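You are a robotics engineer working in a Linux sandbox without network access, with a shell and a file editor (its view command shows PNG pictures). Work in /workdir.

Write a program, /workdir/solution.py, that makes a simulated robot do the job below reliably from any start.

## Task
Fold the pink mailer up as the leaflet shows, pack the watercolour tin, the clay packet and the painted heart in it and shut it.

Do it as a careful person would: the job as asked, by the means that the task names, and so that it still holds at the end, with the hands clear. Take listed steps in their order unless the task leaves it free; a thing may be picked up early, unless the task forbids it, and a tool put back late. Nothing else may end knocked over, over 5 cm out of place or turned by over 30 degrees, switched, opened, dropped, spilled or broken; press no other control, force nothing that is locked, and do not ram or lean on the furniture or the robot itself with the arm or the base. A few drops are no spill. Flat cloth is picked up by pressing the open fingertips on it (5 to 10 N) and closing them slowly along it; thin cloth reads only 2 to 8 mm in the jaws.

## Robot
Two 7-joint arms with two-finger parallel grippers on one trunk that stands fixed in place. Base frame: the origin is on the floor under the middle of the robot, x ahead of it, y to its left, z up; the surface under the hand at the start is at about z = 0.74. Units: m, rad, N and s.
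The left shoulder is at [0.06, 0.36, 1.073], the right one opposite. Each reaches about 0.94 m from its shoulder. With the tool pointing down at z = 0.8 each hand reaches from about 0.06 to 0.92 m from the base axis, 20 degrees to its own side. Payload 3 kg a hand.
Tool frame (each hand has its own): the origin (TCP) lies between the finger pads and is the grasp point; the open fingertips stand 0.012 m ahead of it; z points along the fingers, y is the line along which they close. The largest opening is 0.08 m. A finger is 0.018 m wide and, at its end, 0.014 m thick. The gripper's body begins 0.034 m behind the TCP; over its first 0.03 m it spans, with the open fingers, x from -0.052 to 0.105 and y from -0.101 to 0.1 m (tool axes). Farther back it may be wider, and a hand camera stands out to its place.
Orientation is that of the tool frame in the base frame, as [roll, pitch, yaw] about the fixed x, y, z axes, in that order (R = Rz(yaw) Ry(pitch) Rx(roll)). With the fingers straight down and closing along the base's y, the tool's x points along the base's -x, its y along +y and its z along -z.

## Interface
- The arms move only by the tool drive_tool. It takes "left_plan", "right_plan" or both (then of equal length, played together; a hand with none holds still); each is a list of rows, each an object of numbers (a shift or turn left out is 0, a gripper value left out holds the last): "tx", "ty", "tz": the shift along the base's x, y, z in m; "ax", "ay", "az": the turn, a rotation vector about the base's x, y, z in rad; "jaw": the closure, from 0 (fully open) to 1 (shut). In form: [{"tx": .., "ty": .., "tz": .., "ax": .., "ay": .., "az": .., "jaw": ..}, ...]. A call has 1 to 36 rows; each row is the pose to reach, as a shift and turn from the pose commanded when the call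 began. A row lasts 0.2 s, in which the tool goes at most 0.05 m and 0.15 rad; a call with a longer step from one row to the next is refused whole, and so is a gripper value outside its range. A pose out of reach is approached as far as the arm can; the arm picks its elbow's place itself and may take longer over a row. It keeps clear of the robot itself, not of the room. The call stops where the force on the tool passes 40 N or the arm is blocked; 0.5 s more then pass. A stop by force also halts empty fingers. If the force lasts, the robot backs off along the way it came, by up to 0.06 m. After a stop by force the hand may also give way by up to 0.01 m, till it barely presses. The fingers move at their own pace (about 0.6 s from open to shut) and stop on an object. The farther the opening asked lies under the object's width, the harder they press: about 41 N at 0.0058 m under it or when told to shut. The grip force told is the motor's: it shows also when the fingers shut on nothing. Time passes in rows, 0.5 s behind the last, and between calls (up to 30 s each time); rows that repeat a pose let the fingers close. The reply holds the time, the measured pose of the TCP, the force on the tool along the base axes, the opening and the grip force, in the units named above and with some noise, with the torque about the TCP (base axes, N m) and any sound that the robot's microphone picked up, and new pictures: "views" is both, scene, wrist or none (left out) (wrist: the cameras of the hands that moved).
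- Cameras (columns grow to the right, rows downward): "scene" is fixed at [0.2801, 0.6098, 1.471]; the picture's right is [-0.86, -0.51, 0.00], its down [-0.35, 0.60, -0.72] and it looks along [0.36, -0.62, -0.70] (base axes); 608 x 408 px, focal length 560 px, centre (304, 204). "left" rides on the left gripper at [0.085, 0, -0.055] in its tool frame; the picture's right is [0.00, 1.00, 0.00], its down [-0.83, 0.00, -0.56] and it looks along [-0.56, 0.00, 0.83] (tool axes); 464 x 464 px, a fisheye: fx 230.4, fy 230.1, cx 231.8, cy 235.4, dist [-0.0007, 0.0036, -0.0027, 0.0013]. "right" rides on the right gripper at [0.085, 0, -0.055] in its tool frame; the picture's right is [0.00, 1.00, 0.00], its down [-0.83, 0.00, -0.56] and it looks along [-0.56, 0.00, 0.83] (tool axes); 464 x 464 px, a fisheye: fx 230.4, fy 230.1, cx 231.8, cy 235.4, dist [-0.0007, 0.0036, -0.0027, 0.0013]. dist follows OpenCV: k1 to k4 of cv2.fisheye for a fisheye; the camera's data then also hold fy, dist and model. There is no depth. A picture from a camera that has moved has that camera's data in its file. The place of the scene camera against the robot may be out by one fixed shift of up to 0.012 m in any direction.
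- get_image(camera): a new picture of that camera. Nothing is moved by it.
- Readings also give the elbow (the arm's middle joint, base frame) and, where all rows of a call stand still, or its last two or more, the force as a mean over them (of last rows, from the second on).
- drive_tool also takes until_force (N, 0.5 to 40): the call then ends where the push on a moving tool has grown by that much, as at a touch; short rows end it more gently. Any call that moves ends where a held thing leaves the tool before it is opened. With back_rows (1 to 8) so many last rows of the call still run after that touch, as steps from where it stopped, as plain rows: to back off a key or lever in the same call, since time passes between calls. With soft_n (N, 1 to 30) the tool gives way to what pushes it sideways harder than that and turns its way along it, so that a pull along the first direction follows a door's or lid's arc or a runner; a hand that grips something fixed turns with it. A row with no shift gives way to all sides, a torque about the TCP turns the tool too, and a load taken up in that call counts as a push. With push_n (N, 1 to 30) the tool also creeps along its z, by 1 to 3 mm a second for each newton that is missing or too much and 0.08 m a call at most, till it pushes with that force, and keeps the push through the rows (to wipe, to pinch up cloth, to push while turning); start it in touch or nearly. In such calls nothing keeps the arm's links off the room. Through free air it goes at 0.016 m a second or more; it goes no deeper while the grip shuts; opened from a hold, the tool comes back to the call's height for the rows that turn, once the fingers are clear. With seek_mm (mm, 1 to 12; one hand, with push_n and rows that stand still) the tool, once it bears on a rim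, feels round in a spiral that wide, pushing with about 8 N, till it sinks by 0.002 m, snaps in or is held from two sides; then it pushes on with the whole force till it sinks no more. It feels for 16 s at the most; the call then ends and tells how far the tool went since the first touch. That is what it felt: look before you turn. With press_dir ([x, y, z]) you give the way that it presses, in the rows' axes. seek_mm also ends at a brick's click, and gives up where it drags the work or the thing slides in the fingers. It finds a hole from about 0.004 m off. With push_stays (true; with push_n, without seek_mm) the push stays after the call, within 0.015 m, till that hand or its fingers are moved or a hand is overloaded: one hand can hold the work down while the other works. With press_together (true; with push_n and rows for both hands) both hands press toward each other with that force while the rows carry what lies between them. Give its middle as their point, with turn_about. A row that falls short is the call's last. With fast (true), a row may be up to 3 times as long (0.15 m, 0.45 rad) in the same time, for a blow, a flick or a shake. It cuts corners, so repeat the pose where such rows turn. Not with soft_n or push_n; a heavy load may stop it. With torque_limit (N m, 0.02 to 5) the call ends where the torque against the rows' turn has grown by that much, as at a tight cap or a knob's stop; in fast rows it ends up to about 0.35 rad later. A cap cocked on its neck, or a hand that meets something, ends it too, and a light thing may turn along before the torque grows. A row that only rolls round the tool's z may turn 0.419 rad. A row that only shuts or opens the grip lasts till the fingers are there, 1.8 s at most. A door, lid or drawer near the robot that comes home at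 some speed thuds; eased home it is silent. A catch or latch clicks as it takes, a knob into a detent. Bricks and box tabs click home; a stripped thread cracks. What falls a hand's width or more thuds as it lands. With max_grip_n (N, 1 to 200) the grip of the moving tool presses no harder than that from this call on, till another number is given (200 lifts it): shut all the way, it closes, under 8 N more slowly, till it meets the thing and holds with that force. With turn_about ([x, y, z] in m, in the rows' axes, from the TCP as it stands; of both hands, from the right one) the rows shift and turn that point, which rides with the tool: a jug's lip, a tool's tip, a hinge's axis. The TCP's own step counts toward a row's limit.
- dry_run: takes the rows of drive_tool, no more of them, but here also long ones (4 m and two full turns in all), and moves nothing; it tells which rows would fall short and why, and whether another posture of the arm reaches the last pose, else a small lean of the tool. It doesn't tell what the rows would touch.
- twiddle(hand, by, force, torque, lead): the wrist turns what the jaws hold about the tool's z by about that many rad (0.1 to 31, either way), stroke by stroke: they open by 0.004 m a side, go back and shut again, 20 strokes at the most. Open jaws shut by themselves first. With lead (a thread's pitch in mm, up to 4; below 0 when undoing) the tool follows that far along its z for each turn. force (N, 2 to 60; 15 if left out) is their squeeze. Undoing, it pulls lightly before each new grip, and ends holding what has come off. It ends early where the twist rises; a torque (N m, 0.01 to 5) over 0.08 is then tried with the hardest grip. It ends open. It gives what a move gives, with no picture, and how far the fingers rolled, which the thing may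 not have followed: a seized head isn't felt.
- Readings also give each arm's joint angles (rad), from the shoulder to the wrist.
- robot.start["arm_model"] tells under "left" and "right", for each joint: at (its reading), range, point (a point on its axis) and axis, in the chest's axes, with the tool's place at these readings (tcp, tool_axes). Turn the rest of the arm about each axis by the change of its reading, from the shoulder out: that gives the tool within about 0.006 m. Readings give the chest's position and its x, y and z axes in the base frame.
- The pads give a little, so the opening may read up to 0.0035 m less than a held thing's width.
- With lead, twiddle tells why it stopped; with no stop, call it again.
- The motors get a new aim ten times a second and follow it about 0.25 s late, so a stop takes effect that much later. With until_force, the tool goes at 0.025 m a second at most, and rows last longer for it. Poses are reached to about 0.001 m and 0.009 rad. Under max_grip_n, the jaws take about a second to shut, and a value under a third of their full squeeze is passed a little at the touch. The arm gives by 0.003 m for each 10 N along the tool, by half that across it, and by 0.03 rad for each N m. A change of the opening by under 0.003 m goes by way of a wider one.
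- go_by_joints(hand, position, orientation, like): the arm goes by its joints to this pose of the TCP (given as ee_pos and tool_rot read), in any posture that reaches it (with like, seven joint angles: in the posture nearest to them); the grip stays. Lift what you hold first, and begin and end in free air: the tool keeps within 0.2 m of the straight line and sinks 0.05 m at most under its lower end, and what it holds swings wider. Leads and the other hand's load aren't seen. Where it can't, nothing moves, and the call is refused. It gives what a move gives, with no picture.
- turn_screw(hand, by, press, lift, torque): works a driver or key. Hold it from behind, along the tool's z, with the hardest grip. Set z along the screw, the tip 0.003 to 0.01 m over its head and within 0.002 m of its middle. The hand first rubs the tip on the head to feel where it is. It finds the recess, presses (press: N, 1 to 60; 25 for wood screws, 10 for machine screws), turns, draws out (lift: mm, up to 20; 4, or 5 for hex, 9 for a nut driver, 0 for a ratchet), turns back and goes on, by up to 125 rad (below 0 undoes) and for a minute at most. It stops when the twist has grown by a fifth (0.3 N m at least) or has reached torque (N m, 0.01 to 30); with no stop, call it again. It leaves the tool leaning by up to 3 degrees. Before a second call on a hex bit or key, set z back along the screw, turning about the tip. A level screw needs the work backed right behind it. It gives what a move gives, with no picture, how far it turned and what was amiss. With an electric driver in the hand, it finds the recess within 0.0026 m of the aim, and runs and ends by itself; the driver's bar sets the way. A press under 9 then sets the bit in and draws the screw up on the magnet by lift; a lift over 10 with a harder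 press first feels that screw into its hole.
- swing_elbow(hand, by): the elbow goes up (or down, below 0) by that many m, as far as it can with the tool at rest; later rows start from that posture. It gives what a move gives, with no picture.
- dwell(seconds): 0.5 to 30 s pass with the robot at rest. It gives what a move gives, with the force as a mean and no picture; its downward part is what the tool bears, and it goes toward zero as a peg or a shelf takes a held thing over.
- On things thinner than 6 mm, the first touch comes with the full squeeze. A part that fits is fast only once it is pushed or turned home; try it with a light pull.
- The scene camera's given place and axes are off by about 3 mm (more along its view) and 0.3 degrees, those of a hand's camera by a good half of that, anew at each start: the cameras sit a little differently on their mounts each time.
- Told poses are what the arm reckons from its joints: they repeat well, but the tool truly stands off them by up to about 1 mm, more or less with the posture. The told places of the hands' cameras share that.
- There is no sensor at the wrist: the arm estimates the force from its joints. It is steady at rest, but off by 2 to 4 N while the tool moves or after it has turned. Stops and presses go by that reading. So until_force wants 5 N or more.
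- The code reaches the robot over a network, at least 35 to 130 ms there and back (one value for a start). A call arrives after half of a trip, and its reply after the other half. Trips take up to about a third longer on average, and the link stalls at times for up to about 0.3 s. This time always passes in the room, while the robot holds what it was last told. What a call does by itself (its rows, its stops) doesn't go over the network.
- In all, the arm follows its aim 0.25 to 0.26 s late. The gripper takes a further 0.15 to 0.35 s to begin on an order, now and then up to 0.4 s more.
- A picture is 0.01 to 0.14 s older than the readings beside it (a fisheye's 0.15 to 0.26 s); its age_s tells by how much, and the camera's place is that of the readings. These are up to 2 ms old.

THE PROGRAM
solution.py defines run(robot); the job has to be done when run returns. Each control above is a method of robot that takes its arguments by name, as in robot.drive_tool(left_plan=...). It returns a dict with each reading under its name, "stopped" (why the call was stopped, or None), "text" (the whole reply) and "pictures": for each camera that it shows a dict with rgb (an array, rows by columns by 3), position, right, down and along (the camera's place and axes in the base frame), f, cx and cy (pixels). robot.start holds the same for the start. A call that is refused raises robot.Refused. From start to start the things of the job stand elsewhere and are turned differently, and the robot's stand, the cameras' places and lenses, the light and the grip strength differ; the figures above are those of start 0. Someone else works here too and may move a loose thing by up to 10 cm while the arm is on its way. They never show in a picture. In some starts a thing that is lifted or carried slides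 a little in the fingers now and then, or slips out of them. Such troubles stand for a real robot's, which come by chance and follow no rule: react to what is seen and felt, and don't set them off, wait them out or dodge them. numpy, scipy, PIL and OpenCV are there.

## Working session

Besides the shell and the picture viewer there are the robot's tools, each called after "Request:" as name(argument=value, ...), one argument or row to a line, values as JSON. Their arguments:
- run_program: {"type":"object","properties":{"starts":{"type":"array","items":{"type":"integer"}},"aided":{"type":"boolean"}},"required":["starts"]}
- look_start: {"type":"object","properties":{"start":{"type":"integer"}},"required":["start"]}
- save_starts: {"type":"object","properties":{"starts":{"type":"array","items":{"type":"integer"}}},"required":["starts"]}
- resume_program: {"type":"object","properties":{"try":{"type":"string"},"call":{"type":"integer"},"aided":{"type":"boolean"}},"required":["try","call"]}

Start 0 reads:
clock: 0.0
left_ee_pos: [0.5938, 0.1155, 1.0161]
left_tool_rot: [3.14, 0.0, -3.142]
left_force: [0.0, 0.0, 0.0]
left_moment: [0.0, 0.0, 0.0]
left_finger_gap: 0.08
left_grasp_force: 0.1
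left_joint angles: [0.342, 0.171, 0.093, 1.997, -0.021, 0.976, 0.443]
left_elbow: [0.184, 0.3081, 1.3699]
right_ee_pos: [0.4809, -0.32, 1.0413]
right_tool_rot: [3.14, -0.001, 3.142]
right_force: [0.0, 0.0, 0.0]
right_moment: [0.0, 0.0, 0.0]
right_finger_gap: 0.08
right_grasp_force: 0.1
right_joint angles: [0.009, -0.342, 0.082, 2.515, 0.035, 0.969, 0.066]
right_elbow: [0.031, -0.3528, 1.3982]
chest position: [0.0001, -0.0, 1.073]
chest axes: [[1.0, 0.0, 0.0], [0.0, 1.0, 0.0], [0.0, 0.0, 1.0]]
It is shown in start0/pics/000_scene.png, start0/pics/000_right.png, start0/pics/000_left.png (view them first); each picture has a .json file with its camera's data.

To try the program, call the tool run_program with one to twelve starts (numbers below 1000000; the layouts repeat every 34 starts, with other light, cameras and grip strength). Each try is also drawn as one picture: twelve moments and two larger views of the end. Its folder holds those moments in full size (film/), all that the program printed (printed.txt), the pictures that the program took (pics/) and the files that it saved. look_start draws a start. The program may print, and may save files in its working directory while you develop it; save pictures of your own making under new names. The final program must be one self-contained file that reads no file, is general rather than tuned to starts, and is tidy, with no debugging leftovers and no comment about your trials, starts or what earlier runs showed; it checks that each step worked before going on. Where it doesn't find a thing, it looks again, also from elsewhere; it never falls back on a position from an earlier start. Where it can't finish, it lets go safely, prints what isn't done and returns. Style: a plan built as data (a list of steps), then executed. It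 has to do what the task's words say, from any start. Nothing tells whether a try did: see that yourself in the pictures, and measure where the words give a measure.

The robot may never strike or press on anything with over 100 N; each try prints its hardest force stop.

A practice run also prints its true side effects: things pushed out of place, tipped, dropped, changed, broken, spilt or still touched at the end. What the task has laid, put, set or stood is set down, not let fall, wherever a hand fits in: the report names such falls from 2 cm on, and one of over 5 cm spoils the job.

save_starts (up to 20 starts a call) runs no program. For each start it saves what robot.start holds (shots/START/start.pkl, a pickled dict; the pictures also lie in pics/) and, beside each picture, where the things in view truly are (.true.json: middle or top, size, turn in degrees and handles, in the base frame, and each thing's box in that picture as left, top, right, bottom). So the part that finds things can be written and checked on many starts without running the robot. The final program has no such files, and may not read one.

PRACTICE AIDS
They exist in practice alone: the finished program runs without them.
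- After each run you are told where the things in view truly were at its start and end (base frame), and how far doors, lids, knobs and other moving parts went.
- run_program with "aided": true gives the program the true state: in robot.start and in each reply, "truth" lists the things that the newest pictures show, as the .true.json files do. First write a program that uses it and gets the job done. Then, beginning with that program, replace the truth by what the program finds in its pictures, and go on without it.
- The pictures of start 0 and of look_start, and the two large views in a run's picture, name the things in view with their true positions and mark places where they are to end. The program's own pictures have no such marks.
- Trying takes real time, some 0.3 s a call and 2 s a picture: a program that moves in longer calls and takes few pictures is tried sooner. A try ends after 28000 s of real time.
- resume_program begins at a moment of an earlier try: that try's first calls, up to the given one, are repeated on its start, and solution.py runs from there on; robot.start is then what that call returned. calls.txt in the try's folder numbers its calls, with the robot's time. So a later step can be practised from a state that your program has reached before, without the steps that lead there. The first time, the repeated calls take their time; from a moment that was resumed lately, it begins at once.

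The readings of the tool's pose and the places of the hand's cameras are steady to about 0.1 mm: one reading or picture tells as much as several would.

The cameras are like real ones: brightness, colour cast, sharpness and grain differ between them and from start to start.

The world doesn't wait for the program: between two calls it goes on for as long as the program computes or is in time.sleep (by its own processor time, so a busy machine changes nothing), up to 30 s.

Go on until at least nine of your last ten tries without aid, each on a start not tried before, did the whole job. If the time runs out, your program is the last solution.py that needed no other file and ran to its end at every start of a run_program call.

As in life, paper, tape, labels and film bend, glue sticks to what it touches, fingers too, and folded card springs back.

```bash
cd /workdir; ls -laR . | head -50; cat start0/pics/*.json; nproc; free -g; python3 -V; pip list 2>/dev/null
```

```text
.:
total 16
drwxr-xr-x  4 agent agent 4096 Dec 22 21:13 .
drwxr-xr-x 22 root  root  4096 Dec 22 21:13 ..
drwxr-xr-x  2 agent agent 4096 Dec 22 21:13 pics
drwxr-xr-x  3 agent agent 4096 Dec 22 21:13 start0

./pics:
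total 8
drwxr-xr-x 2 agent agent 4096 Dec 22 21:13 .
drwxr-xr-x 4 agent agent 4096 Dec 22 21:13 ..

./start0:
total 12
drwxr-xr-x 3 agent agent 4096 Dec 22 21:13 .
drwxr-xr-x 4 agent agent 4096 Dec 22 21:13 ..
drwxr-xr-x 2 agent agent 4096 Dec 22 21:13 pics

./start0/pics:
total 984
drwxr-xr-x 2 agent agent   4096 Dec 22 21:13 .
drwxr-xr-x 3 agent agent   4096 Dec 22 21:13 ..
-rw-r--r-- 1 agent agent    272 Jan  1  1970 000_left.json
-rw-r--r-- 1 agent agent 292879 Jan  1  1970 000_left.png
-rw-r--r-- 1 agent agent    269 Jan  1  1970 000_right.json
-rw-r--r-- 1 agent agent 285075 Jan  1  1970 000_right.png
-rw-r--r-- 1 agent agent    198 Jan  1  1970 000_scene.json
-rw-r--r-- 1 agent agent 401870 Jan  1  1970 000_scene.png
{"position": [0.5072, 0.1147, 1.0717], "right": [0.0008, 1.0, 0.0002], "down": [0.8273, -0.0008, 0.5618], "along": [0.5618, -0.0002, -0.8273], "f": 230.4, "cx": 231.8, "cy": 235.4, "fy": 230.1, "dist": [-0.0007, 0.0036, -0.0027, 0.0013], "model": "fisheye", "age_s": 0.25}{"position": [0.3958, -0.3192, 1.0974], "right": [-0.0006, 1.0, -0.0], "down": [0.828, 0.0005, 0.5608], "along": [0.5608, 0.0003, -0.828], "f": 230.4, "cx": 231.8, "cy": 235.4, "fy": 230.1, "dist": [-0.0007, 0.0036, -0.0027, 0.0013], "model": "fisheye", "age_s": 0.236}{"position": [0.2801, 0.6098, 1.471], "right": [-0.8621, -0.5068, 0.0], "down": [-0.3525, 0.5995, -0.7186], "along": [0.3642, -0.6194, -0.6955], "f": 560.5, "cx": 304.0, "cy": 204.0, "age_s": 0.052}2
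               total        used        free      shared  buff/cache   available
Mem:               3           0           3           0           0           3
Swap:              0           0           0
Python 3.13.15
```

View /workdir/start0/pics/000_scene.png

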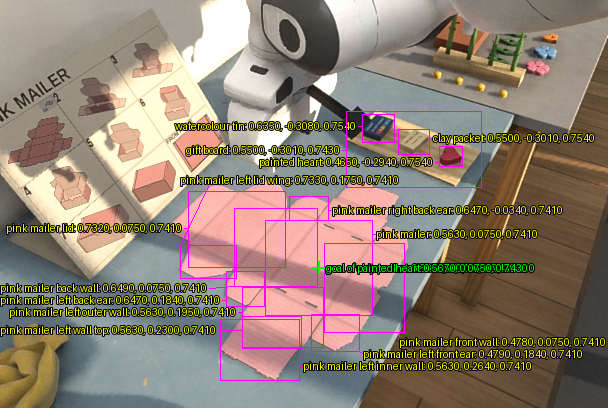

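View /workdir/start0/pics/000_right.png

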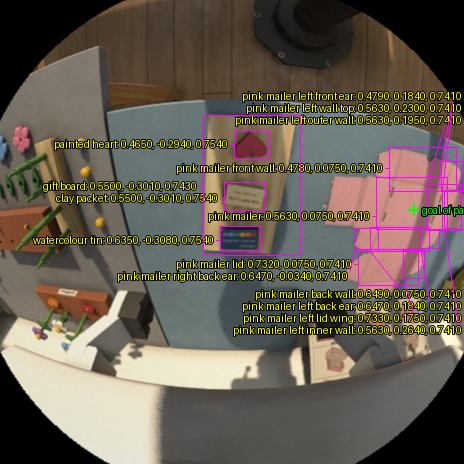

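View /workdir/start0/pics/000_left.png

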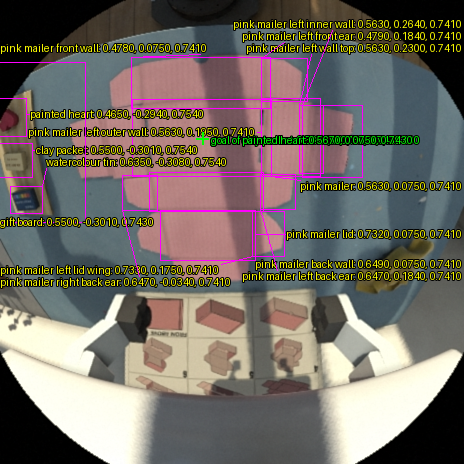

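Request:
save_starts(
  starts=[0,1,2,3,4,5,6,7,8,9,10,11,12,13,14,15,16,17,18,19],
)

```text
shots/0: start.pkl, pics/000_scene.true.json, pics/000_right.true.json, pics/000_left.true.json
shots/1: start.pkl, pics/000_scene.true.json, pics/000_right.true.json, pics/000_left.true.json
shots/2: start.pkl, pics/000_scene.true.json, pics/000_right.true.json, pics/000_left.true.json
shots/3: start.pkl, pics/000_scene.true.json, pics/000_right.true.json, pics/000_left.true.json
shots/4: start.pkl, pics/000_scene.true.json, pics/000_right.true.json, pics/000_left.true.json
shots/5: start.pkl, pics/000_scene.true.json, pics/000_right.true.json, pics/000_left.true.json
shots/6: start.pkl, pics/000_scene.true.json, pics/000_right.true.json, pics/000_left.true.json
shots/7: start.pkl, pics/000_scene.true.json, pics/000_right.true.json, pics/000_left.true.json
shots/8: start.pkl, pics/000_scene.true.json, pics/000_right.true.json, pics/000_left.true.json
shots/9: start.pkl, pics/000_scene.true.json, pics/000_right.true.json, pics/000_left.true.json
shots/10: start.pkl, pics/000_scene.true.json, pics/000_right.true.json, pics/000_left.true.json
shots/11: start.pkl, pics/000_scene.true.json, pics/000_right.true.json, pics/000_left.true.json
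shots/12: start.pkl, pics/000_scene.true.json, pics/000_right.true.json, pics/000_left.true.json
shots/13: start.pkl, pics/000_scene.true.json, pics/000_right.true.json, pics/000_left.true.json
shots/14: start.pkl, pics/000_scene.true.json, pics/000_right.true.json, pics/000_left.true.json
shots/15: start.pkl, pics/000_scene.true.json, pics/000_right.true.json, pics/000_left.true.json
shots/16: start.pkl, pics/000_scene.true.json, pics/000_right.true.json, pics/000_left.true.json
shots/17: start.pkl, pics/000_scene.true.json, pics/000_right.true.json, pics/000_left.true.json
shots/18: start.pkl, pics/000_scene.true.json, pics/000_right.true.json, pics/000_left.true.json
shots/19: start.pkl, pics/000_scene.true.json, pics/000_right.true.json, pics/000_left.true.json
```

```bash
cd /workdir; ls -R shots/0; python3 -c "
import json,pickle
for c in ['scene','left']:
    d=json.load(open(f'shots/0/pics/000_{c}.true.json'))
    print(type(d))
    for t in (d if isinstance(d,list) else d.items()): print(t)
s=pickle.load(open('shots/0/start.pkl','rb'))
for k,v in s.items():
    if k!='pictures': print(k,v)
print({k:(v if k!='rgb' else v.shape) for k,v in s['pictures']['left'].items()})
"; python3 -c "import cv2,scipy,numpy;print(cv2.__version__,scipy.__version__,numpy.__version__)"; python3 -c "import matplotlib"; python3 -c "import mujoco"
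```

```text
shots/0:
pics
start.pkl

shots/0/pics:
000_left.json
000_left.png
000_left.true.json
000_right.json
000_right.png
000_right.true.json
000_scene.json
000_scene.png
000_scene.true.json
<class 'dict'>
('time_s', 0.0)
('things', [{'name': 'pink mailer', 'centre': [0.563, 0.075, 0.741], 'size': [0.176, 0.108, 0.003], 'yaw': -90.0, 'tilt': 0, 'foot_top_z': [0.74, 0.743], 'box': [265, 220, 372, 315]}, {'name': 'watercolour tin', 'centre': [0.635, -0.308, 0.754], 'size': [0.07, 0.044, 0.016], 'yaw': -91.0, 'tilt': 0, 'foot_top_z': [0.746, 0.762], 'box': [362, 114, 394, 142]}, {'name': 'pink mailer inside', 'top': [0.567, 0.075, 0.743], 'size': [0.132, 0.081], 'yaw': -90.0}, {'name': 'clay packet', 'centre': [0.55, -0.301, 0.754], 'size': [0.062, 0.036, 0.016], 'yaw': -100.0, 'tilt': 0, 'foot_top_z': [0.746, 0.762], 'box': [398, 129, 429, 154]}, {'name': 'painted heart', 'centre': [0.465, -0.294, 0.754], 'size': [0.049, 0.04, 0.016], 'yaw': -85.0, 'tilt': 0, 'foot_top_z': [0.746, 0.762], 'box': [439, 146, 462, 166]}, {'name': 'pink mailer back wall', 'centre': [0.649, 0.075, 0.741], 'moves': 'turns', 'axis': [0.0, -1.0, 0.0], 'pivot': [0.617, 0.075, 0.741], 'now': -0.0, 'shut_open': [90.0, 0.0], 'box': [234, 208, 317, 286]}, {'name': 'pink mailer left outer wall', 'centre': [0.563, 0.195, 0.741], 'moves': 'turns', 'axis': [1.0, 0.0, 0.0], 'pivot': [0.563, 0.163, 0.741], 'now': -0.0, 'shut_open': [90.0, 0.0], 'box': [242, 287, 323, 347]}, {'name': 'pink mailer left back ear', 'centre': [0.647, 0.184, 0.741], 'handles': [[0.643, 0.202, 0.741]], 'moves': 'turns', 'axis': [1.0, 0.0, 0.0], 'pivot': [0.649, 0.16, 0.741], 'now': 0.0, 'shut_open': [90.0, 0.0], 'box': [226, 271, 264, 306]}, {'name': 'pink mailer left wall top', 'centre': [0.563, 0.23, 0.741], 'moves': 'turns',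 'axis': [1.0, 0.0, 0.0], 'pivot': [0.563, 0.226, 0.741], 'now': 0.0, 'shut_open': [90.0, 0.0], 'box': [242, 316, 301, 348]}, {'name': 'pink mailer front wall', 'centre': [0.478, 0.075, 0.741], 'moves': 'turns', 'axis': [0.0, 1.0, 0.0], 'pivot': [0.509, 0.075, 0.741], 'now': 0.0, 'shut_open': [90.0, 0.0], 'box': [324, 243, 404, 332]}, {'name': 'pink mailer left front ear', 'centre': [0.479, 0.184, 0.741], 'handles': [[0.483, 0.202, 0.741]], 'moves': 'turns', 'axis': [1.0, 0.0, 0.0], 'pivot': [0.477, 0.16, 0.741], 'now': -0.0, 'shut_open': [90.0, 0.0], 'box': [311, 314, 359, 351]}, {'name': 'gift board', 'centre': [0.55, -0.301, 0.743], 'size': [0.13, 0.25, 0.006], 'yaw': -95.0, 'tilt': 0, 'foot_top_z': [0.74, 0.746], 'box': [346, 111, 481, 187]}, {'name': 'pink mailer lid', 'centre': [0.732, 0.075, 0.741], 'moves': 'turns', 'axis': [0.0, -1.0, 0.0], 'pivot': [0.68, 0.075, 0.741], 'now': -0.0, 'shut_open': [90.0, 0.0], 'box': [188, 191, 285, 267]}, {'name': 'pink mailer left lid wing', 'centre': [0.733, 0.175, 0.741], 'handles': [[0.743, 0.198, 0.741]], 'moves': 'turns', 'axis': [1.0, 0.0, 0.0], 'pivot': [0.731, 0.152, 0.741], 'now': 0.0, 'shut_open': [90.0, 0.0], 'box': [180, 245, 236, 278]}, {'name': 'pink mailer left inner wall', 'centre': [0.563, 0.264, 0.741], 'handles': [[0.563, 0.287, 0.741]], 'moves': 'turns', 'axis': [1.0, 0.0, 0.0], 'pivot': [0.563, 0.233, 0.741], 'now': 0.0, 'shut_open': [90.0, 0.0], 'box': [220, 319, 299, 380]}, {'name': 'pink mailer right back ear', 'centre': [0.647, -0.034, 0.741], 'handles': [[0.643, -0.052, 0.741]], 'moves': 'turns', 'axis': [-1.0, 0.0, 0.0], 'pivot': [0.649, -0.01, 0.741], 'now': 0.0, 'shut_open': [90.0, 0.0], 'box': [289, 196, 328, 220]}])
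<class 'dict'>
('time_s', 0.0)
('things', [{'name': 'pink mailer', 'centre': [0.563, 0.075, 0.741], 'size': [0.176, 0.108, 0.003], 'yaw': -90.0, 'tilt': 0, 'foot_top_z': [0.74, 0.743], 'box': [132, 99, 271, 176]}, {'name': 'watercolour tin', 'centre': [0.635, -0.308, 0.754], 'size': [0.07, 0.044, 0.016], 'yaw': -91.0, 'tilt': 0, 'foot_top_z': [0.746, 0.762], 'box': [10, 186, 42, 213]}, {'name': 'pink mailer inside', 'top': [0.567, 0.075, 0.743], 'size': [0.132, 0.081], 'yaw': -90.0}, {'name': 'clay packet', 'centre': [0.55, -0.301, 0.754], 'size': [0.062, 0.036, 0.016], 'yaw': -100.0, 'tilt': 0, 'foot_top_z': [0.746, 0.762], 'box': [-1, 143, 32, 177]}, {'name': 'painted heart', 'centre': [0.465, -0.294, 0.754], 'size': [0.049, 0.04, 0.016], 'yaw': -85.0, 'tilt': 0, 'foot_top_z': [0.746, 0.762], 'box': [-4, 98, 26, 136]}, {'name': 'pink mailer back wall', 'centre': [0.649, 0.075, 0.741], 'moves': 'turns', 'axis': [0.0, -1.0, 0.0], 'pivot': [0.617, 0.075, 0.741], 'now': -0.0, 'shut_open': [90.0, 0.0], 'box': [149, 172, 263, 211]}, {'name': 'pink mailer left outer wall', 'centre': [0.563, 0.195, 0.741], 'moves': 'turns', 'axis': [1.0, 0.0, 0.0], 'pivot': [0.563, 0.163, 0.741], 'now': -0.0, 'shut_open': [90.0, 0.0], 'box': [261, 98, 320, 176]}, {'name': 'pink mailer left back ear', 'centre': [0.647, 0.184, 0.741], 'handles': [[0.643, 0.202, 0.741]], 'moves': 'turns', 'axis': [1.0, 0.0, 0.0], 'pivot': [0.649, 0.16, 0.741], 'now': 0.0, 'shut_open': [90.0, 0.0], 'box': [260, 174, 295, 209]}, {'name': 'pink mailer left wall top', 'centre': [0.563, 0.23, 0.741], 'moves': 'turns', 'axis': [1.0, 0.0, 0.0], 'pivot': [0.563, 0.226, 0.741], 'now': 0.0, 'shut_open': [90.0, 0.0], 'box': [299, 105, 323, 173]}, {'name': 'pink mailer front wall', 'centre': [0.478, 0.075, 0.741], 'moves': 'turns',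 'axis': [0.0, 1.0, 0.0], 'pivot': [0.509, 0.075, 0.741], 'now': 0.0, 'shut_open': [90.0, 0.0], 'box': [131, 57, 270, 108]}, {'name': 'pink mailer left front ear', 'centre': [0.479, 0.184, 0.741], 'handles': [[0.483, 0.202, 0.741]], 'moves': 'turns', 'axis': [1.0, 0.0, 0.0], 'pivot': [0.477, 0.16, 0.741], 'now': -0.0, 'shut_open': [90.0, 0.0], 'box': [261, 58, 307, 101]}, {'name': 'gift board', 'centre': [0.55, -0.301, 0.743], 'size': [0.13, 0.25, 0.006], 'yaw': -95.0, 'tilt': 0, 'foot_top_z': [0.74, 0.746], 'box': [-30, 62, 85, 222]}, {'name': 'pink mailer lid', 'centre': [0.732, 0.075, 0.741], 'moves': 'turns', 'axis': [0.0, -1.0, 0.0], 'pivot': [0.68, 0.075, 0.741], 'now': -0.0, 'shut_open': [90.0, 0.0], 'box': [160, 210, 255, 260]}, {'name': 'pink mailer left lid wing', 'centre': [0.733, 0.175, 0.741], 'handles': [[0.743, 0.198, 0.741]], 'moves': 'turns', 'axis': [1.0, 0.0, 0.0], 'pivot': [0.731, 0.152, 0.741], 'now': 0.0, 'shut_open': [90.0, 0.0], 'box': [252, 211, 284, 256]}, {'name': 'pink mailer left inner wall', 'centre': [0.563, 0.264, 0.741], 'handles': [[0.563, 0.287, 0.741]], 'moves': 'turns', 'axis': [1.0, 0.0, 0.0], 'pivot': [0.563, 0.233, 0.741], 'now': 0.0, 'shut_open': [90.0, 0.0], 'box': [302, 105, 362, 177]}, {'name': 'pink mailer right back ear', 'centre': [0.647, -0.034, 0.741], 'handles': [[0.643, -0.052, 0.741]], 'moves': 'turns', 'axis': [-1.0, 0.0, 0.0], 'pivot': [0.649, -0.01, 0.741], 'now': 0.0, 'shut_open': [90.0, 0.0], 'box': [122, 175, 157, 210]}])
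stopped None
text clock: 0.0
left_ee_pos: [0.5938, 0.1155, 1.0161]
left_tool_rot: [3.14, 0.0, -3.142]
left_force: [0.0, 0.0, 0.0]
left_moment: [0.0, 0.0, 0.0]
left_finger_gap: 0.08
left_grasp_force: 0.1
left_joint angles: [0.342, 0.171, 0.093, 1.997, -0.021, 0.976, 0.443]
left_elbow: [0.184, 0.3081, 1.3699]
right_ee_pos: [0.4809, -0.32, 1.0413]
right_tool_rot: [3.14, -0.001, 3.142]
right_force: [0.0, 0.0, 0.0]
right_moment: [0.0, 0.0, 0.0]
right_finger_gap: 0.08
right_grasp_force: 0.1
right_joint angles: [0.009, -0.342, 0.082, 2.515, 0.035, 0.969, 0.066]
right_elbow: [0.031, -0.3528, 1.3982]
chest position: [0.0001, -0.0, 1.073]
chest axes: [[1.0, 0.0, 0.0], [0.0, 1.0, 0.0], [0.0, 0.0, 1.0]]
clock 0.0
left_ee_pos [0.5938, 0.1155, 1.0161]
left_tool_rot [3.14, 0.0, -3.142]
left_force [0.0, 0.0, 0.0]
left_moment [0.0, 0.0, 0.0]
left_finger_gap 0.08
left_grasp_force 0.1
left_joint angles [0.342, 0.171, 0.093, 1.997, -0.021, 0.976, 0.443]
left_elbow [0.184, 0.3081, 1.3699]
right_ee_pos [0.4809, -0.32, 1.0413]
right_tool_rot [3.14, -0.001, 3.142]
right_force [0.0, 0.0, 0.0]
right_moment [0.0, 0.0, 0.0]
right_finger_gap 0.08
right_grasp_force 0.1
right_joint angles [0.009, -0.342, 0.082, 2.515, 0.035, 0.969, 0.066]
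right_elbow [0.031, -0.3528, 1.3982]
chest position [0.0001, -0.0, 1.073]
chest axes [[1.0, 0.0, 0.0], [0.0, 1.0, 0.0], [0.0, 0.0, 1.0]]
arm_model {'left': {'at': [0.34174, 0.17122, 0.09198, 1.99613, -0.02077, 0.97546, 0.44314], 'range': [[-2.86234, 2.86234], [-1.72788, 1.72788], [-2.86234, 2.86234], [0.10472, 3.03687], [-2.86234, 2.86234], [-0.57596, 3.12414], [-3.64774, 2.07694]], 'point': [[0.06, 0.36, 0.0], [0.06, 0.36, 0.0], [0.1107, 0.342, 0.3114], [0.1844, 0.3077, 0.2974], [0.5141, 0.153, 0.1502], [0.5141, 0.153, 0.1502], [0.5936, 0.1154, 0.0432]], 'axis': [[0.0, 0.0, -1.0], [0.3351, 0.9422, 0.0], [-0.1605, 0.0571, -0.9854], [0.419, 0.9079, -0.0156], [-0.7479, 0.3548, 0.561], [0.4296, 0.903, 0.0016], [-0.0005, -0.0015, 1.0]], 'slides': [False, False, False, False, False, False, False], 'tcp': [0.5937, 0.1155, -0.0568], 'tool_axes': [[-1.0, 0.0009, -0.0005], [0.0009, 1.0, 0.0015], [0.0005, 0.0015, -1.0]]}, 'right': {'at': [0.00908, -0.34243, 0.08255, 2.51554, 0.03491, 0.96866, 0.06632], 'range': [[-2.86234, 2.86234], [-1.72788, 1.72788], [-2.86234, 2.86234], [0.10472, 3.03687], [-2.86234, 2.86234], [-0.57596, 3.12414], [-3.64774, 2.07694]], 'point': [[0.06, -0.36, 0.0], [0.06, -0.36, 0.0], [-0.0461, -0.361, 0.2976], [0.0313, -0.3535, 0.3253], [0.3933, -0.3261, 0.1753], [0.3933, -0.3261, 0.1753], [0.481, -0.3201, 0.0683]], 'axis': [[0.0, 0.0, 1.0], [-0.009, 1.0, 0.0], [-0.3358, -0.003, 0.9419], [-0.0866, 0.9959, -0.0277], [0.8217, 0.0557, -0.5672], [-0.0669, 0.9978, 0.0011], [-0.001, 0.001, -1.0]], 'slides': [False, False, False, False, False, False, False], 'tcp': [0.4809, -0.32, -0.0317], 'tool_axes': [[-1.0, -0.0007, 0.001], [-0.0007, 1.0, 0.001], [-0.001, 0.001, -1.0]]}}
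{'position': array([0.5072, 0.1147, 1.0717]), 'right': array([8.e-04, 1.e+00, 2.e-04]), 'down': array([ 8.273e-01, -8.000e-04,  5.618e-01]), 'along': array([ 5.618e-01, -2.000e-04, -8.273e-01]), 'f': 230.4, 'cx': 231.8, 'cy': 235.4, 'fy': 230.1, 'dist': array([-0.0007,  0.0036, -0.0027,  0.0013]), 'model': 'fisheye', 'age_s': 0.25, 'rgb': (464, 464, 3)}
4.12.0 1.16.1 2.3.5Traceback (most recent call last):
  File "<string>", line 1, in <module>
    import matplotlib
ModuleNotFoundError: No module named 'matplotlib'
```

Request:
save_starts(
  starts=[20,21,22,23,24,25,26,27,28,29,30,31,32,33],
)

```text
shots/20: start.pkl, pics/000_scene.true.json, pics/000_right.true.json, pics/000_left.true.json
shots/21: start.pkl, pics/000_scene.true.json, pics/000_right.true.json, pics/000_left.true.json
shots/22: start.pkl, pics/000_scene.true.json, pics/000_right.true.json, pics/000_left.true.json
shots/23: start.pkl, pics/000_scene.true.json, pics/000_right.true.json, pics/000_left.true.json
shots/24: start.pkl, pics/000_scene.true.json, pics/000_right.true.json, pics/000_left.true.json
shots/25: start.pkl, pics/000_scene.true.json, pics/000_right.true.json, pics/000_left.true.json
shots/26: start.pkl, pics/000_scene.true.json, pics/000_right.true.json, pics/000_left.true.json
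shots/27: start.pkl, pics/000_scene.true.json, pics/000_right.true.json, pics/000_left.true.json
shots/28: start.pkl, pics/000_scene.true.json, pics/000_right.true.json, pics/000_left.true.json
shots/29: start.pkl, pics/000_scene.true.json, pics/000_right.true.json, pics/000_left.true.json
shots/30: start.pkl, pics/000_scene.true.json, pics/000_right.true.json, pics/000_left.true.json
shots/31: start.pkl, pics/000_scene.true.json, pics/000_right.true.json, pics/000_left.true.json
shots/32: start.pkl, pics/000_scene.true.json, pics/000_right.true.json, pics/000_left.true.json
shots/33: start.pkl, pics/000_scene.true.json, pics/000_right.true.json, pics/000_left.true.json
```

```bash
cd /workdir; python3 -c "import mujoco; print(mujoco.__version__)"; python3 - <<'E'
import json,pickle,numpy as np,cv2
ims=[]
for s in range(34):
    T={}
    for c in ['scene','left','right']:
        for t in json.load(open(f'shots/{s}/pics/000_{c}.true.json'))['things']: T[t['name']]=t
    st=pickle.load(open(f'shots/{s}/start.pkl','rb'))
    print(s,st['left_ee_pos'],st['right_ee_pos'],st['chest position'], st['pictures']['scene']['position'])
    for n,t in T.items():
        if 'moves' not in t and 'centre' in t: print('    ',n,t['centre'],t['size'],t['yaw'])
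    ims.append(st['pictures']['scene']['rgb'])
print(set(i.shape for i in ims))
for k in range(0,34,9):
    a=[cv2.resize(i,(608,408)) for i in ims[k:k+9]]
    while len(a)<9:a.append(a[0]*0)
    cv2.imwrite(f'pics/m{k}.png',np.vstack([np.hstack(a[i:i+3]) for i in (0,3,6)])[...,::-1])
E
```

```text
3.10.0
0 [0.5938, 0.1155, 1.0161] [0.4809, -0.32, 1.0413] [0.0001, -0.0, 1.073] [0.2801 0.6098 1.471 ]
     pink mailer [0.563, 0.075, 0.741] [0.176, 0.108, 0.003] -90.0
     watercolour tin [0.635, -0.308, 0.754] [0.07, 0.044, 0.016] -91.0
     clay packet [0.55, -0.301, 0.754] [0.062, 0.036, 0.016] -100.0
     painted heart [0.465, -0.294, 0.754] [0.049, 0.04, 0.016] -85.0
     gift board [0.55, -0.301, 0.743] [0.13, 0.25, 0.006] -95.0
1 [0.5407, 0.1894, 1.0642] [0.6341, -0.2352, 1.0217] [-0.0001, -0.0001, 1.0729] [ 0.0209 -0.7161  2.21  ]
     pink mailer [0.643, 0.204, 0.741] [0.176, 0.108, 0.003] -91.0
     watercolour tin [0.735, -0.188, 0.754] [0.07, 0.044, 0.016] -88.0
     clay packet [0.65, -0.186, 0.754] [0.062, 0.036, 0.016] -97.0
     painted heart [0.564, -0.184, 0.754] [0.049, 0.04, 0.016] -82.0
     gift board [0.65, -0.186, 0.743] [0.13, 0.25, 0.006] -92.0
     flower centre [0.597, -0.485, 0.747] [0.019, 0.019, 0.014] 0.0
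2 [0.5979, 0.1945, 0.9892] [0.6571, -0.2135, 0.9975] [0.0001, -0.0, 1.073] [0.0901 0.6082 1.4599]
     pink mailer [0.567, 0.205, 0.741] [0.176, 0.108, 0.003] -94.0
     watercolour tin [0.683, -0.214, 0.754] [0.07, 0.044, 0.016] -85.0
     clay packet [0.598, -0.216, 0.754] [0.062, 0.036, 0.016] -94.0
     painted heart [0.512, -0.218, 0.754] [0.049, 0.04, 0.016] -79.0
     gift board [0.598, -0.216, 0.743] [0.13, 0.25, 0.006] -89.0
3 [0.6354, 0.2671, 1.0602] [0.6681, -0.1875, 0.9835] [0.0, -0.0, 1.0729] [0.3196 0.7902 1.42  ]
     pink mailer [0.529, 0.211, 0.741] [0.176, 0.108, 0.003] -85.0
     watercolour tin [0.63, -0.186, 0.754] [0.07, 0.044, 0.016] -91.0
     clay packet [0.545, -0.179, 0.754] [0.062, 0.036, 0.016] -100.0
     painted heart [0.459, -0.172, 0.754] [0.049, 0.04, 0.016] -85.0
     gift board [0.545, -0.179, 0.743] [0.13, 0.25, 0.006] -95.0
4 [0.6134, 0.1678, 0.9997] [0.5352, -0.3603, 1.0381] [0.0001, -0.0, 1.073] [0.2701 0.821  1.7141]
     pink mailer [0.563, 0.075, 0.741] [0.176, 0.108, 0.003] -90.0
     watercolour tin [0.652, -0.256, 0.754] [0.07, 0.044, 0.016] -87.0
     clay packet [0.567, -0.254, 0.754] [0.062, 0.036, 0.016] -96.0
     painted heart [0.482, -0.253, 0.754] [0.049, 0.04, 0.016] -81.0
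     gift board [0.567, -0.254, 0.743] [0.13, 0.25, 0.006] -91.0
5 [0.5183, 0.1458, 1.0183] [0.5279, -0.372, 1.0537] [0.0001, -0.0001, 1.0731] [-0.0939  0.7473  2.1608]
     pink mailer [0.608, 0.107, 0.741] [0.176, 0.108, 0.003] -88.0
     watercolour tin [0.735, -0.303, 0.754] [0.07, 0.044, 0.016] -81.0
     clay packet [0.65, -0.31, 0.754] [0.062, 0.036, 0.016] -90.0
     painted heart [0.565, -0.317, 0.754] [0.049, 0.04, 0.016] -75.0
     gift board [0.65, -0.31, 0.743] [0.13, 0.25, 0.006] -85.0
6 [0.6293, 0.2249, 1.0733] [0.6245, -0.2298, 1.0616] [0.0, -0.0, 1.0731] [0.3039 0.5246 1.6238]
     pink mailer [0.622, 0.159, 0.741] [0.176, 0.108, 0.003] -83.0
     watercolour tin [0.736, -0.222, 0.754] [0.07, 0.044, 0.016] -90.0
     clay packet [0.651, -0.216, 0.754] [0.062, 0.036, 0.016] -99.0
     painted heart [0.565, -0.21, 0.754] [0.049, 0.04, 0.016] -84.0
     gift board [0.651, -0.216, 0.743] [0.13, 0.25, 0.006] -94.0
7 [0.5712, 0.283, 0.9917] [0.4812, -0.2447, 1.0237] [-0.0, 0.0001, 1.0727] [-0.0828  0.8146  2.2045]
     pink mailer [0.611, 0.209, 0.741] [0.176, 0.108, 0.003] -92.0
     watercolour tin [0.727, -0.196, 0.754] [0.07, 0.044, 0.016] -84.0
     clay packet [0.642, -0.199, 0.754] [0.062, 0.036, 0.016] -93.0
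     painted heart [0.556, -0.202, 0.754] [0.049, 0.04, 0.016] -78.0
     gift board [0.642, -0.199, 0.743] [0.13, 0.25, 0.006] -88.0
8 [0.6519, 0.1692, 1.0186] [0.5391, -0.3125, 1.0591] [-0.0, 0.0001, 1.073] [-0.1832  1.1468  1.7679]
     pink mailer [0.563, 0.125, 0.741] [0.176, 0.108, 0.003] -90.0
     watercolour tin [0.639, -0.167, 0.754] [0.07, 0.044, 0.016] -71.0
     clay packet [0.556, -0.189, 0.754] [0.062, 0.036, 0.016] -80.0
     painted heart [0.474, -0.21, 0.754] [0.049, 0.04, 0.016] -65.0
9 [0.5968, 0.1941, 0.9835] [0.4808, -0.2717, 0.9905] [-0.0001, 0.0002, 1.0731] [0.2252 0.7267 1.3346]
     pink mailer [0.528, 0.169, 0.741] [0.176, 0.108, 0.003] -93.0
     watercolour tin [0.649, -0.207, 0.754] [0.07, 0.044, 0.016] -96.0
     clay packet [0.566, -0.192, 0.754] [0.062, 0.036, 0.016] -105.0
     painted heart [0.481, -0.178, 0.754] [0.049, 0.04, 0.016] -90.0
     gift board [0.566, -0.192, 0.743] [0.13, 0.25, 0.006] -100.0
10 [0.6159, 0.3181, 0.9789] [0.5512, -0.1299, 1.0113] [0.0001, -0.0, 1.0729] [ 0.2754 -0.4946  1.895 ]
     pink mailer [0.638, 0.253, 0.741] [0.176, 0.108, 0.003] -86.0
     watercolour tin [0.737, -0.113, 0.754] [0.07, 0.044, 0.016] -84.0
     clay packet [0.652, -0.116, 0.754] [0.062, 0.036, 0.016] -93.0
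     painted heart [0.567, -0.12, 0.754] [0.049, 0.04, 0.016] -78.0
     gift board [0.652, -0.116, 0.743] [0.13, 0.25, 0.006] -88.0
11 [0.5799, 0.2826, 1.0557] [0.517, -0.2471, 1.0395] [0.0, -0.0002, 1.0729] [0.1234 0.85   1.7507]
     pink mailer [0.575, 0.171, 0.741] [0.176, 0.108, 0.003] -95.0
     watercolour tin [0.696, -0.204, 0.754] [0.07, 0.044, 0.016] -78.0
     clay packet [0.611, -0.215, 0.754] [0.062, 0.036, 0.016] -87.0
     painted heart [0.526, -0.228, 0.754] [0.049, 0.04, 0.016] -72.0
     gift board [0.611, -0.215, 0.743] [0.13, 0.25, 0.006] -82.0
12 [0.4873, 0.1772, 1.0568] [0.5461, -0.2119, 1.0614] [-0.0001, -0.0001, 1.0729] [0.1415 0.9768 1.6603]
     pink mailer [0.563, 0.175, 0.741] [0.176, 0.108, 0.003] -90.0
     watercolour tin [0.652, -0.154, 0.754] [0.07, 0.044, 0.016] -84.0
     clay packet [0.567, -0.158, 0.754] [0.062, 0.036, 0.016] -93.0
     painted heart [0.482, -0.162, 0.754] [0.049, 0.04, 0.016] -78.0
     gift board [0.567, -0.158, 0.743] [0.13, 0.25, 0.006] -88.0
13 [0.519, 0.143, 1.0544] [0.4526, -0.3062, 1.0752] [-0.0, 0.0001, 1.073] [0.2399 0.5333 1.5113]
     pink mailer [0.561, 0.107, 0.741] [0.176, 0.108, 0.003] -86.0
     watercolour tin [0.701, -0.244, 0.754] [0.07, 0.044, 0.016] -88.0
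     clay packet [0.616, -0.242, 0.754] [0.062, 0.036, 0.016] -97.0
     painted heart [0.53, -0.239, 0.754] [0.049, 0.04, 0.016] -82.0
14 [0.4751, 0.2189, 1.0022] [0.5995, -0.2938, 1.0527] [0.0001, 0.0001, 1.0731] [0.1199 0.5805 1.4604]
     pink mailer [0.524, 0.156, 0.741] [0.176, 0.108, 0.003] -83.0
     watercolour tin [0.63, -0.203, 0.754] [0.07, 0.044, 0.016] -81.0
     clay packet [0.546, -0.211, 0.754] [0.062, 0.036, 0.016] -90.0
     painted heart [0.46, -0.219, 0.754] [0.049, 0.04, 0.016] -75.0
     gift board [0.546, -0.211, 0.743] [0.13, 0.25, 0.006] -85.0
15 [0.5647, 0.3452, 1.0505] [0.6517, -0.2008, 1.0093] [0.0002, 0.0001, 1.073] [0.3161 0.7734 1.486 ]
     pink mailer [0.51, 0.267, 0.741] [0.176, 0.108, 0.003] -79.0
     watercolour tin [0.629, -0.132, 0.754] [0.07, 0.044, 0.016] -88.0
     clay packet [0.544, -0.129, 0.754] [0.062, 0.036, 0.016] -97.0
     painted heart [0.459, -0.126, 0.754] [0.049, 0.04, 0.016] -82.0
     gift board [0.544, -0.129, 0.743] [0.13, 0.25, 0.006] -92.0
     flower centre [0.605, -0.435, 0.747] [0.019, 0.019, 0.014] 0.0
16 [0.5823, 0.2761, 1.0038] [0.6144, -0.25, 1.0292] [-0.0, 0.0, 1.0731] [0.2267 0.7059 1.4702]
     pink mailer [0.563, 0.225, 0.741] [0.176, 0.108, 0.003] -90.0
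     watercolour tin [0.64, -0.101, 0.754] [0.07, 0.044, 0.016] -85.0
     clay packet [0.555, -0.103, 0.754] [0.062, 0.036, 0.016] -94.0
     painted heart [0.469, -0.104, 0.754] [0.049, 0.04, 0.016] -79.0
17 [0.5144, 0.2206, 0.9956] [0.58, -0.2239, 1.0126] [0.0, -0.0001, 1.0731] [0.0995 0.6632 1.3322]
     pink mailer [0.555, 0.164, 0.741] [0.176, 0.108, 0.003] -79.0
     watercolour tin [0.707, -0.192, 0.754] [0.07, 0.044, 0.016] -85.0
     clay packet [0.622, -0.193, 0.754] [0.062, 0.036, 0.016] -94.0
     painted heart [0.537, -0.195, 0.754] [0.049, 0.04, 0.016] -79.0
     gift board [0.622, -0.193, 0.743] [0.13, 0.25, 0.006] -89.0
18 [0.4946, 0.3005, 1.0553] [0.5425, -0.1779, 0.9955] [0.0001, 0.0001, 1.0731] [0.1231 0.6488 1.5608]
     pink mailer [0.513, 0.275, 0.741] [0.176, 0.108, 0.003] -90.0
     watercolour tin [0.584, -0.086, 0.754] [0.07, 0.044, 0.016] -82.0
     clay packet [0.5, -0.091, 0.754] [0.062, 0.036, 0.016] -91.0
     painted heart [0.414, -0.097, 0.754] [0.049, 0.04, 0.016] -76.0
     gift board [0.5, -0.091, 0.743] [0.13, 0.25, 0.006] -86.0
     flower centre [0.447, -0.385, 0.747] [0.019, 0.019, 0.014] 0.0
     tallest stem [0.505, -0.458, 0.827] [0.018, 0.018, 0.156] -90.0
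     tall stem [0.559, -0.458, 0.817] [0.018, 0.018, 0.136] -90.0
19 [0.5277, 0.2806, 1.074] [0.5699, -0.2344, 1.0415] [0.0001, -0.0, 1.073] [0.52   0.8486 1.3685]
     pink mailer [0.639, 0.205, 0.741] [0.176, 0.108, 0.003] -91.0
     watercolour tin [0.743, -0.189, 0.754] [0.07, 0.044, 0.016] -85.0
     clay packet [0.658, -0.19, 0.754] [0.062, 0.036, 0.016] -94.0
     painted heart [0.572, -0.192, 0.754] [0.049, 0.04, 0.016] -79.0
     gift board [0.658, -0.19, 0.743] [0.13, 0.25, 0.006] -89.0
     flower centre [0.597, -0.485, 0.747] [0.019, 0.019, 0.014] 0.0
20 [0.5517, 0.3864, 1.0714] [0.6444, -0.1962, 1.0268] [0.0001, 0.0, 1.0729] [ 0.2234 -0.2662  1.5927]
     pink mailer [0.613, 0.275, 0.741] [0.176, 0.108, 0.003] -90.0
     watercolour tin [0.685, -0.123, 0.754] [0.07, 0.044, 0.016] -93.0
     clay packet [0.601, -0.113, 0.754] [0.062, 0.036, 0.016] -102.0
     painted heart [0.516, -0.102, 0.754] [0.049, 0.04, 0.016] -87.0
     gift board [0.601, -0.113, 0.743] [0.13, 0.25, 0.006] -97.0
     tallest stem [0.605, -0.458, 0.827] [0.018, 0.018, 0.156] -90.0
     flower centre [0.547, -0.385, 0.747] [0.019, 0.019, 0.014] 0.0
     tall stem [0.659, -0.458, 0.817] [0.018, 0.018, 0.136] -90.0
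21 [0.5584, 0.2794, 1.0197] [0.6231, -0.2461, 0.9748] [-0.0, -0.0001, 1.073] [0.2658 0.6084 1.5109]
     pink mailer [0.59, 0.201, 0.741] [0.176, 0.108, 0.003] -88.0
     watercolour tin [0.678, -0.159, 0.754] [0.07, 0.044, 0.016] -90.0
     clay packet [0.594, -0.153, 0.754] [0.062, 0.036, 0.016] -99.0
     painted heart [0.508, -0.147, 0.754] [0.049, 0.04, 0.016] -84.0
     gift board [0.594, -0.153, 0.743] [0.13, 0.25, 0.006] -94.0
     flower centre [0.547, -0.485, 0.747] [0.019, 0.019, 0.014] 0.0
22 [0.478, 0.2966, 0.9831] [0.5272, -0.0933, 1.0658] [-0.0002, -0.0001, 1.0728] [0.4945 0.7637 1.6168]
     pink mailer [0.523, 0.32, 0.741] [0.176, 0.108, 0.003] -81.0
     watercolour tin [0.64, -0.05, 0.754] [0.07, 0.044, 0.016] -80.0
     clay packet [0.556, -0.059, 0.754] [0.062, 0.036, 0.016] -89.0
     painted heart [0.471, -0.068, 0.754] [0.049, 0.04, 0.016] -74.0
23 [0.5832, 0.2972, 1.0093] [0.5754, -0.1871, 1.0067] [-0.0, 0.0001, 1.073] [0.3904 0.769  1.5161]
     pink mailer [0.553, 0.262, 0.741] [0.176, 0.108, 0.003] -84.0
     watercolour tin [0.681, -0.136, 0.754] [0.07, 0.044, 0.016] -92.0
     clay packet [0.597, -0.127, 0.754] [0.062, 0.036, 0.016] -101.0
     painted heart [0.511, -0.119, 0.754] [0.049, 0.04, 0.016] -86.0
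     gift board [0.597, -0.127, 0.743] [0.13, 0.25, 0.006] -96.0
24 [0.6676, 0.1801, 1.0409] [0.49, -0.2516, 1.0815] [0.0001, 0.0, 1.073] [0.3264 0.6985 1.4324]
     pink mailer [0.613, 0.125, 0.741] [0.176, 0.108, 0.003] -90.0
     watercolour tin [0.692, -0.228, 0.754] [0.07, 0.044, 0.016] -80.0
     clay packet [0.608, -0.237, 0.754] [0.062, 0.036, 0.016] -89.0
     painted heart [0.522, -0.247, 0.754] [0.049, 0.04, 0.016] -74.0
25 [0.5601, 0.2618, 0.9861] [0.5453, -0.1633, 0.9997] [0.0001, -0.0, 1.0731] [-0.0999  1.2658  1.8634]
     pink mailer [0.628, 0.253, 0.741] [0.176, 0.108, 0.003] -94.0
     watercolour tin [0.738, -0.14, 0.754] [0.07, 0.044, 0.016] -82.0
     clay packet [0.653, -0.147, 0.754] [0.062, 0.036, 0.016] -91.0
     painted heart [0.567, -0.153, 0.754] [0.049, 0.04, 0.016] -76.0
     gift board [0.653, -0.147, 0.743] [0.13, 0.25, 0.006] -86.0
26 [0.5826, 0.3074, 1.05] [0.5961, -0.1582, 0.9761] [-0.0001, 0.0001, 1.073] [0.3153 0.6857 1.5267]
     pink mailer [0.58, 0.197, 0.741] [0.176, 0.108, 0.003] -90.0
     watercolour tin [0.683, -0.132, 0.754] [0.07, 0.044, 0.016] -84.0
     clay packet [0.598, -0.134, 0.754] [0.062, 0.036, 0.016] -93.0
     painted heart [0.512, -0.137, 0.754] [0.049, 0.04, 0.016] -78.0
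     gift board [0.598, -0.134, 0.743] [0.13, 0.25, 0.006] -88.0
27 [0.5399, 0.21, 1.0233] [0.623, -0.236, 0.9793] [0.0, -0.0001, 1.0731] [-0.0061  0.5902  1.3619]
     pink mailer [0.563, 0.175, 0.741] [0.176, 0.108, 0.003] -90.0
     watercolour tin [0.637, -0.148, 0.754] [0.07, 0.044, 0.016] -78.0
     clay packet [0.553, -0.161, 0.754] [0.062, 0.036, 0.016] -87.0
     painted heart [0.468, -0.173, 0.754] [0.049, 0.04, 0.016] -72.0
     gift board [0.553, -0.161, 0.743] [0.13, 0.25, 0.006] -82.0
28 [0.4673, 0.2289, 1.0173] [0.5358, -0.1878, 1.082] [-0.0001, 0.0, 1.0729] [0.5187 0.7619 1.4974]
     pink mailer [0.587, 0.201, 0.741] [0.176, 0.108, 0.003] -88.0
     watercolour tin [0.698, -0.135, 0.754] [0.07, 0.044, 0.016] -84.0
     clay packet [0.613, -0.139, 0.754] [0.062, 0.036, 0.016] -93.0
     painted heart [0.528, -0.142, 0.754] [0.049, 0.04, 0.016] -78.0
     gift board [0.613, -0.139, 0.743] [0.13, 0.25, 0.006] -88.0
29 [0.5508, 0.2154, 1.0722] [0.5288, -0.2238, 0.9794] [0.0, -0.0, 1.073] [0.3259 0.6568 1.5501]
     pink mailer [0.584, 0.213, 0.741] [0.176, 0.108, 0.003] -86.0
     watercolour tin [0.686, -0.187, 0.754] [0.07, 0.044, 0.016] -90.0
     clay packet [0.601, -0.182, 0.754] [0.062, 0.036, 0.016] -99.0
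     painted heart [0.516, -0.177, 0.754] [0.049, 0.04, 0.016] -84.0
     gift board [0.601, -0.182, 0.743] [0.13, 0.25, 0.006] -94.0
     flower centre [0.601, -0.485, 0.747] [0.019, 0.019, 0.014] 0.0
30 [0.4592, 0.2545, 1.0623] [0.4807, -0.0683, 0.9848] [-0.0, -0.0, 1.073] [0.2933 0.9238 1.87  ]
     pink mailer [0.556, 0.313, 0.741] [0.176, 0.108, 0.003] -98.0
     watercolour tin [0.685, -0.09, 0.754] [0.07, 0.044, 0.016] -93.0
     clay packet [0.6, -0.08, 0.754] [0.062, 0.036, 0.016] -102.0
     painted heart [0.515, -0.07, 0.754] [0.049, 0.04, 0.016] -87.0
     gift board [0.6, -0.08, 0.743] [0.13, 0.25, 0.006] -97.0
     flower centre [0.493, -0.385, 0.747] [0.019, 0.019, 0.014] 0.0
31 [0.5228, 0.0933, 1.0253] [0.5522, -0.3786, 1.0627] [0.0, -0.0002, 1.073] [0.3465 1.0335 1.5479]
     pink mailer [0.504, 0.108, 0.741] [0.176, 0.108, 0.003] -102.0
     watercolour tin [0.651, -0.26, 0.754] [0.07, 0.044, 0.016] -91.0
     clay packet [0.567, -0.252, 0.754] [0.062, 0.036, 0.016] -100.0
     painted heart [0.481, -0.244, 0.754] [0.049, 0.04, 0.016] -85.0
32 [0.5925, 0.256, 0.9862] [0.5251, -0.235, 1.0563] [0.0, 0.0001, 1.0729] [0.0093 0.8129 2.2521]
     pink mailer [0.563, 0.158, 0.741] [0.176, 0.108, 0.003] -95.0
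     watercolour tin [0.693, -0.209, 0.754] [0.07, 0.044, 0.016] -78.0
     clay packet [0.609, -0.221, 0.754] [0.062, 0.036, 0.016] -87.0
     painted heart [0.524, -0.233, 0.754] [0.049, 0.04, 0.016] -72.0
     gift board [0.609, -0.221, 0.743] [0.13, 0.25, 0.006] -82.0
33 [0.5465, 0.1706, 1.0585] [0.5142, -0.1963, 1.0643] [0.0001, 0.0002, 1.0731] [0.1881 0.6475 1.4407]
     pink mailer [0.639, 0.203, 0.741] [0.176, 0.108, 0.003] -91.0
     watercolour tin [0.741, -0.205, 0.754] [0.07, 0.044, 0.016] -81.0
     clay packet [0.656, -0.212, 0.754] [0.062, 0.036, 0.016] -90.0
     painted heart [0.57, -0.219, 0.754] [0.049, 0.04, 0.016] -75.0
     gift board [0.656, -0.212, 0.743] [0.13, 0.25, 0.006] -85.0
{(408, 608, 3)}
```

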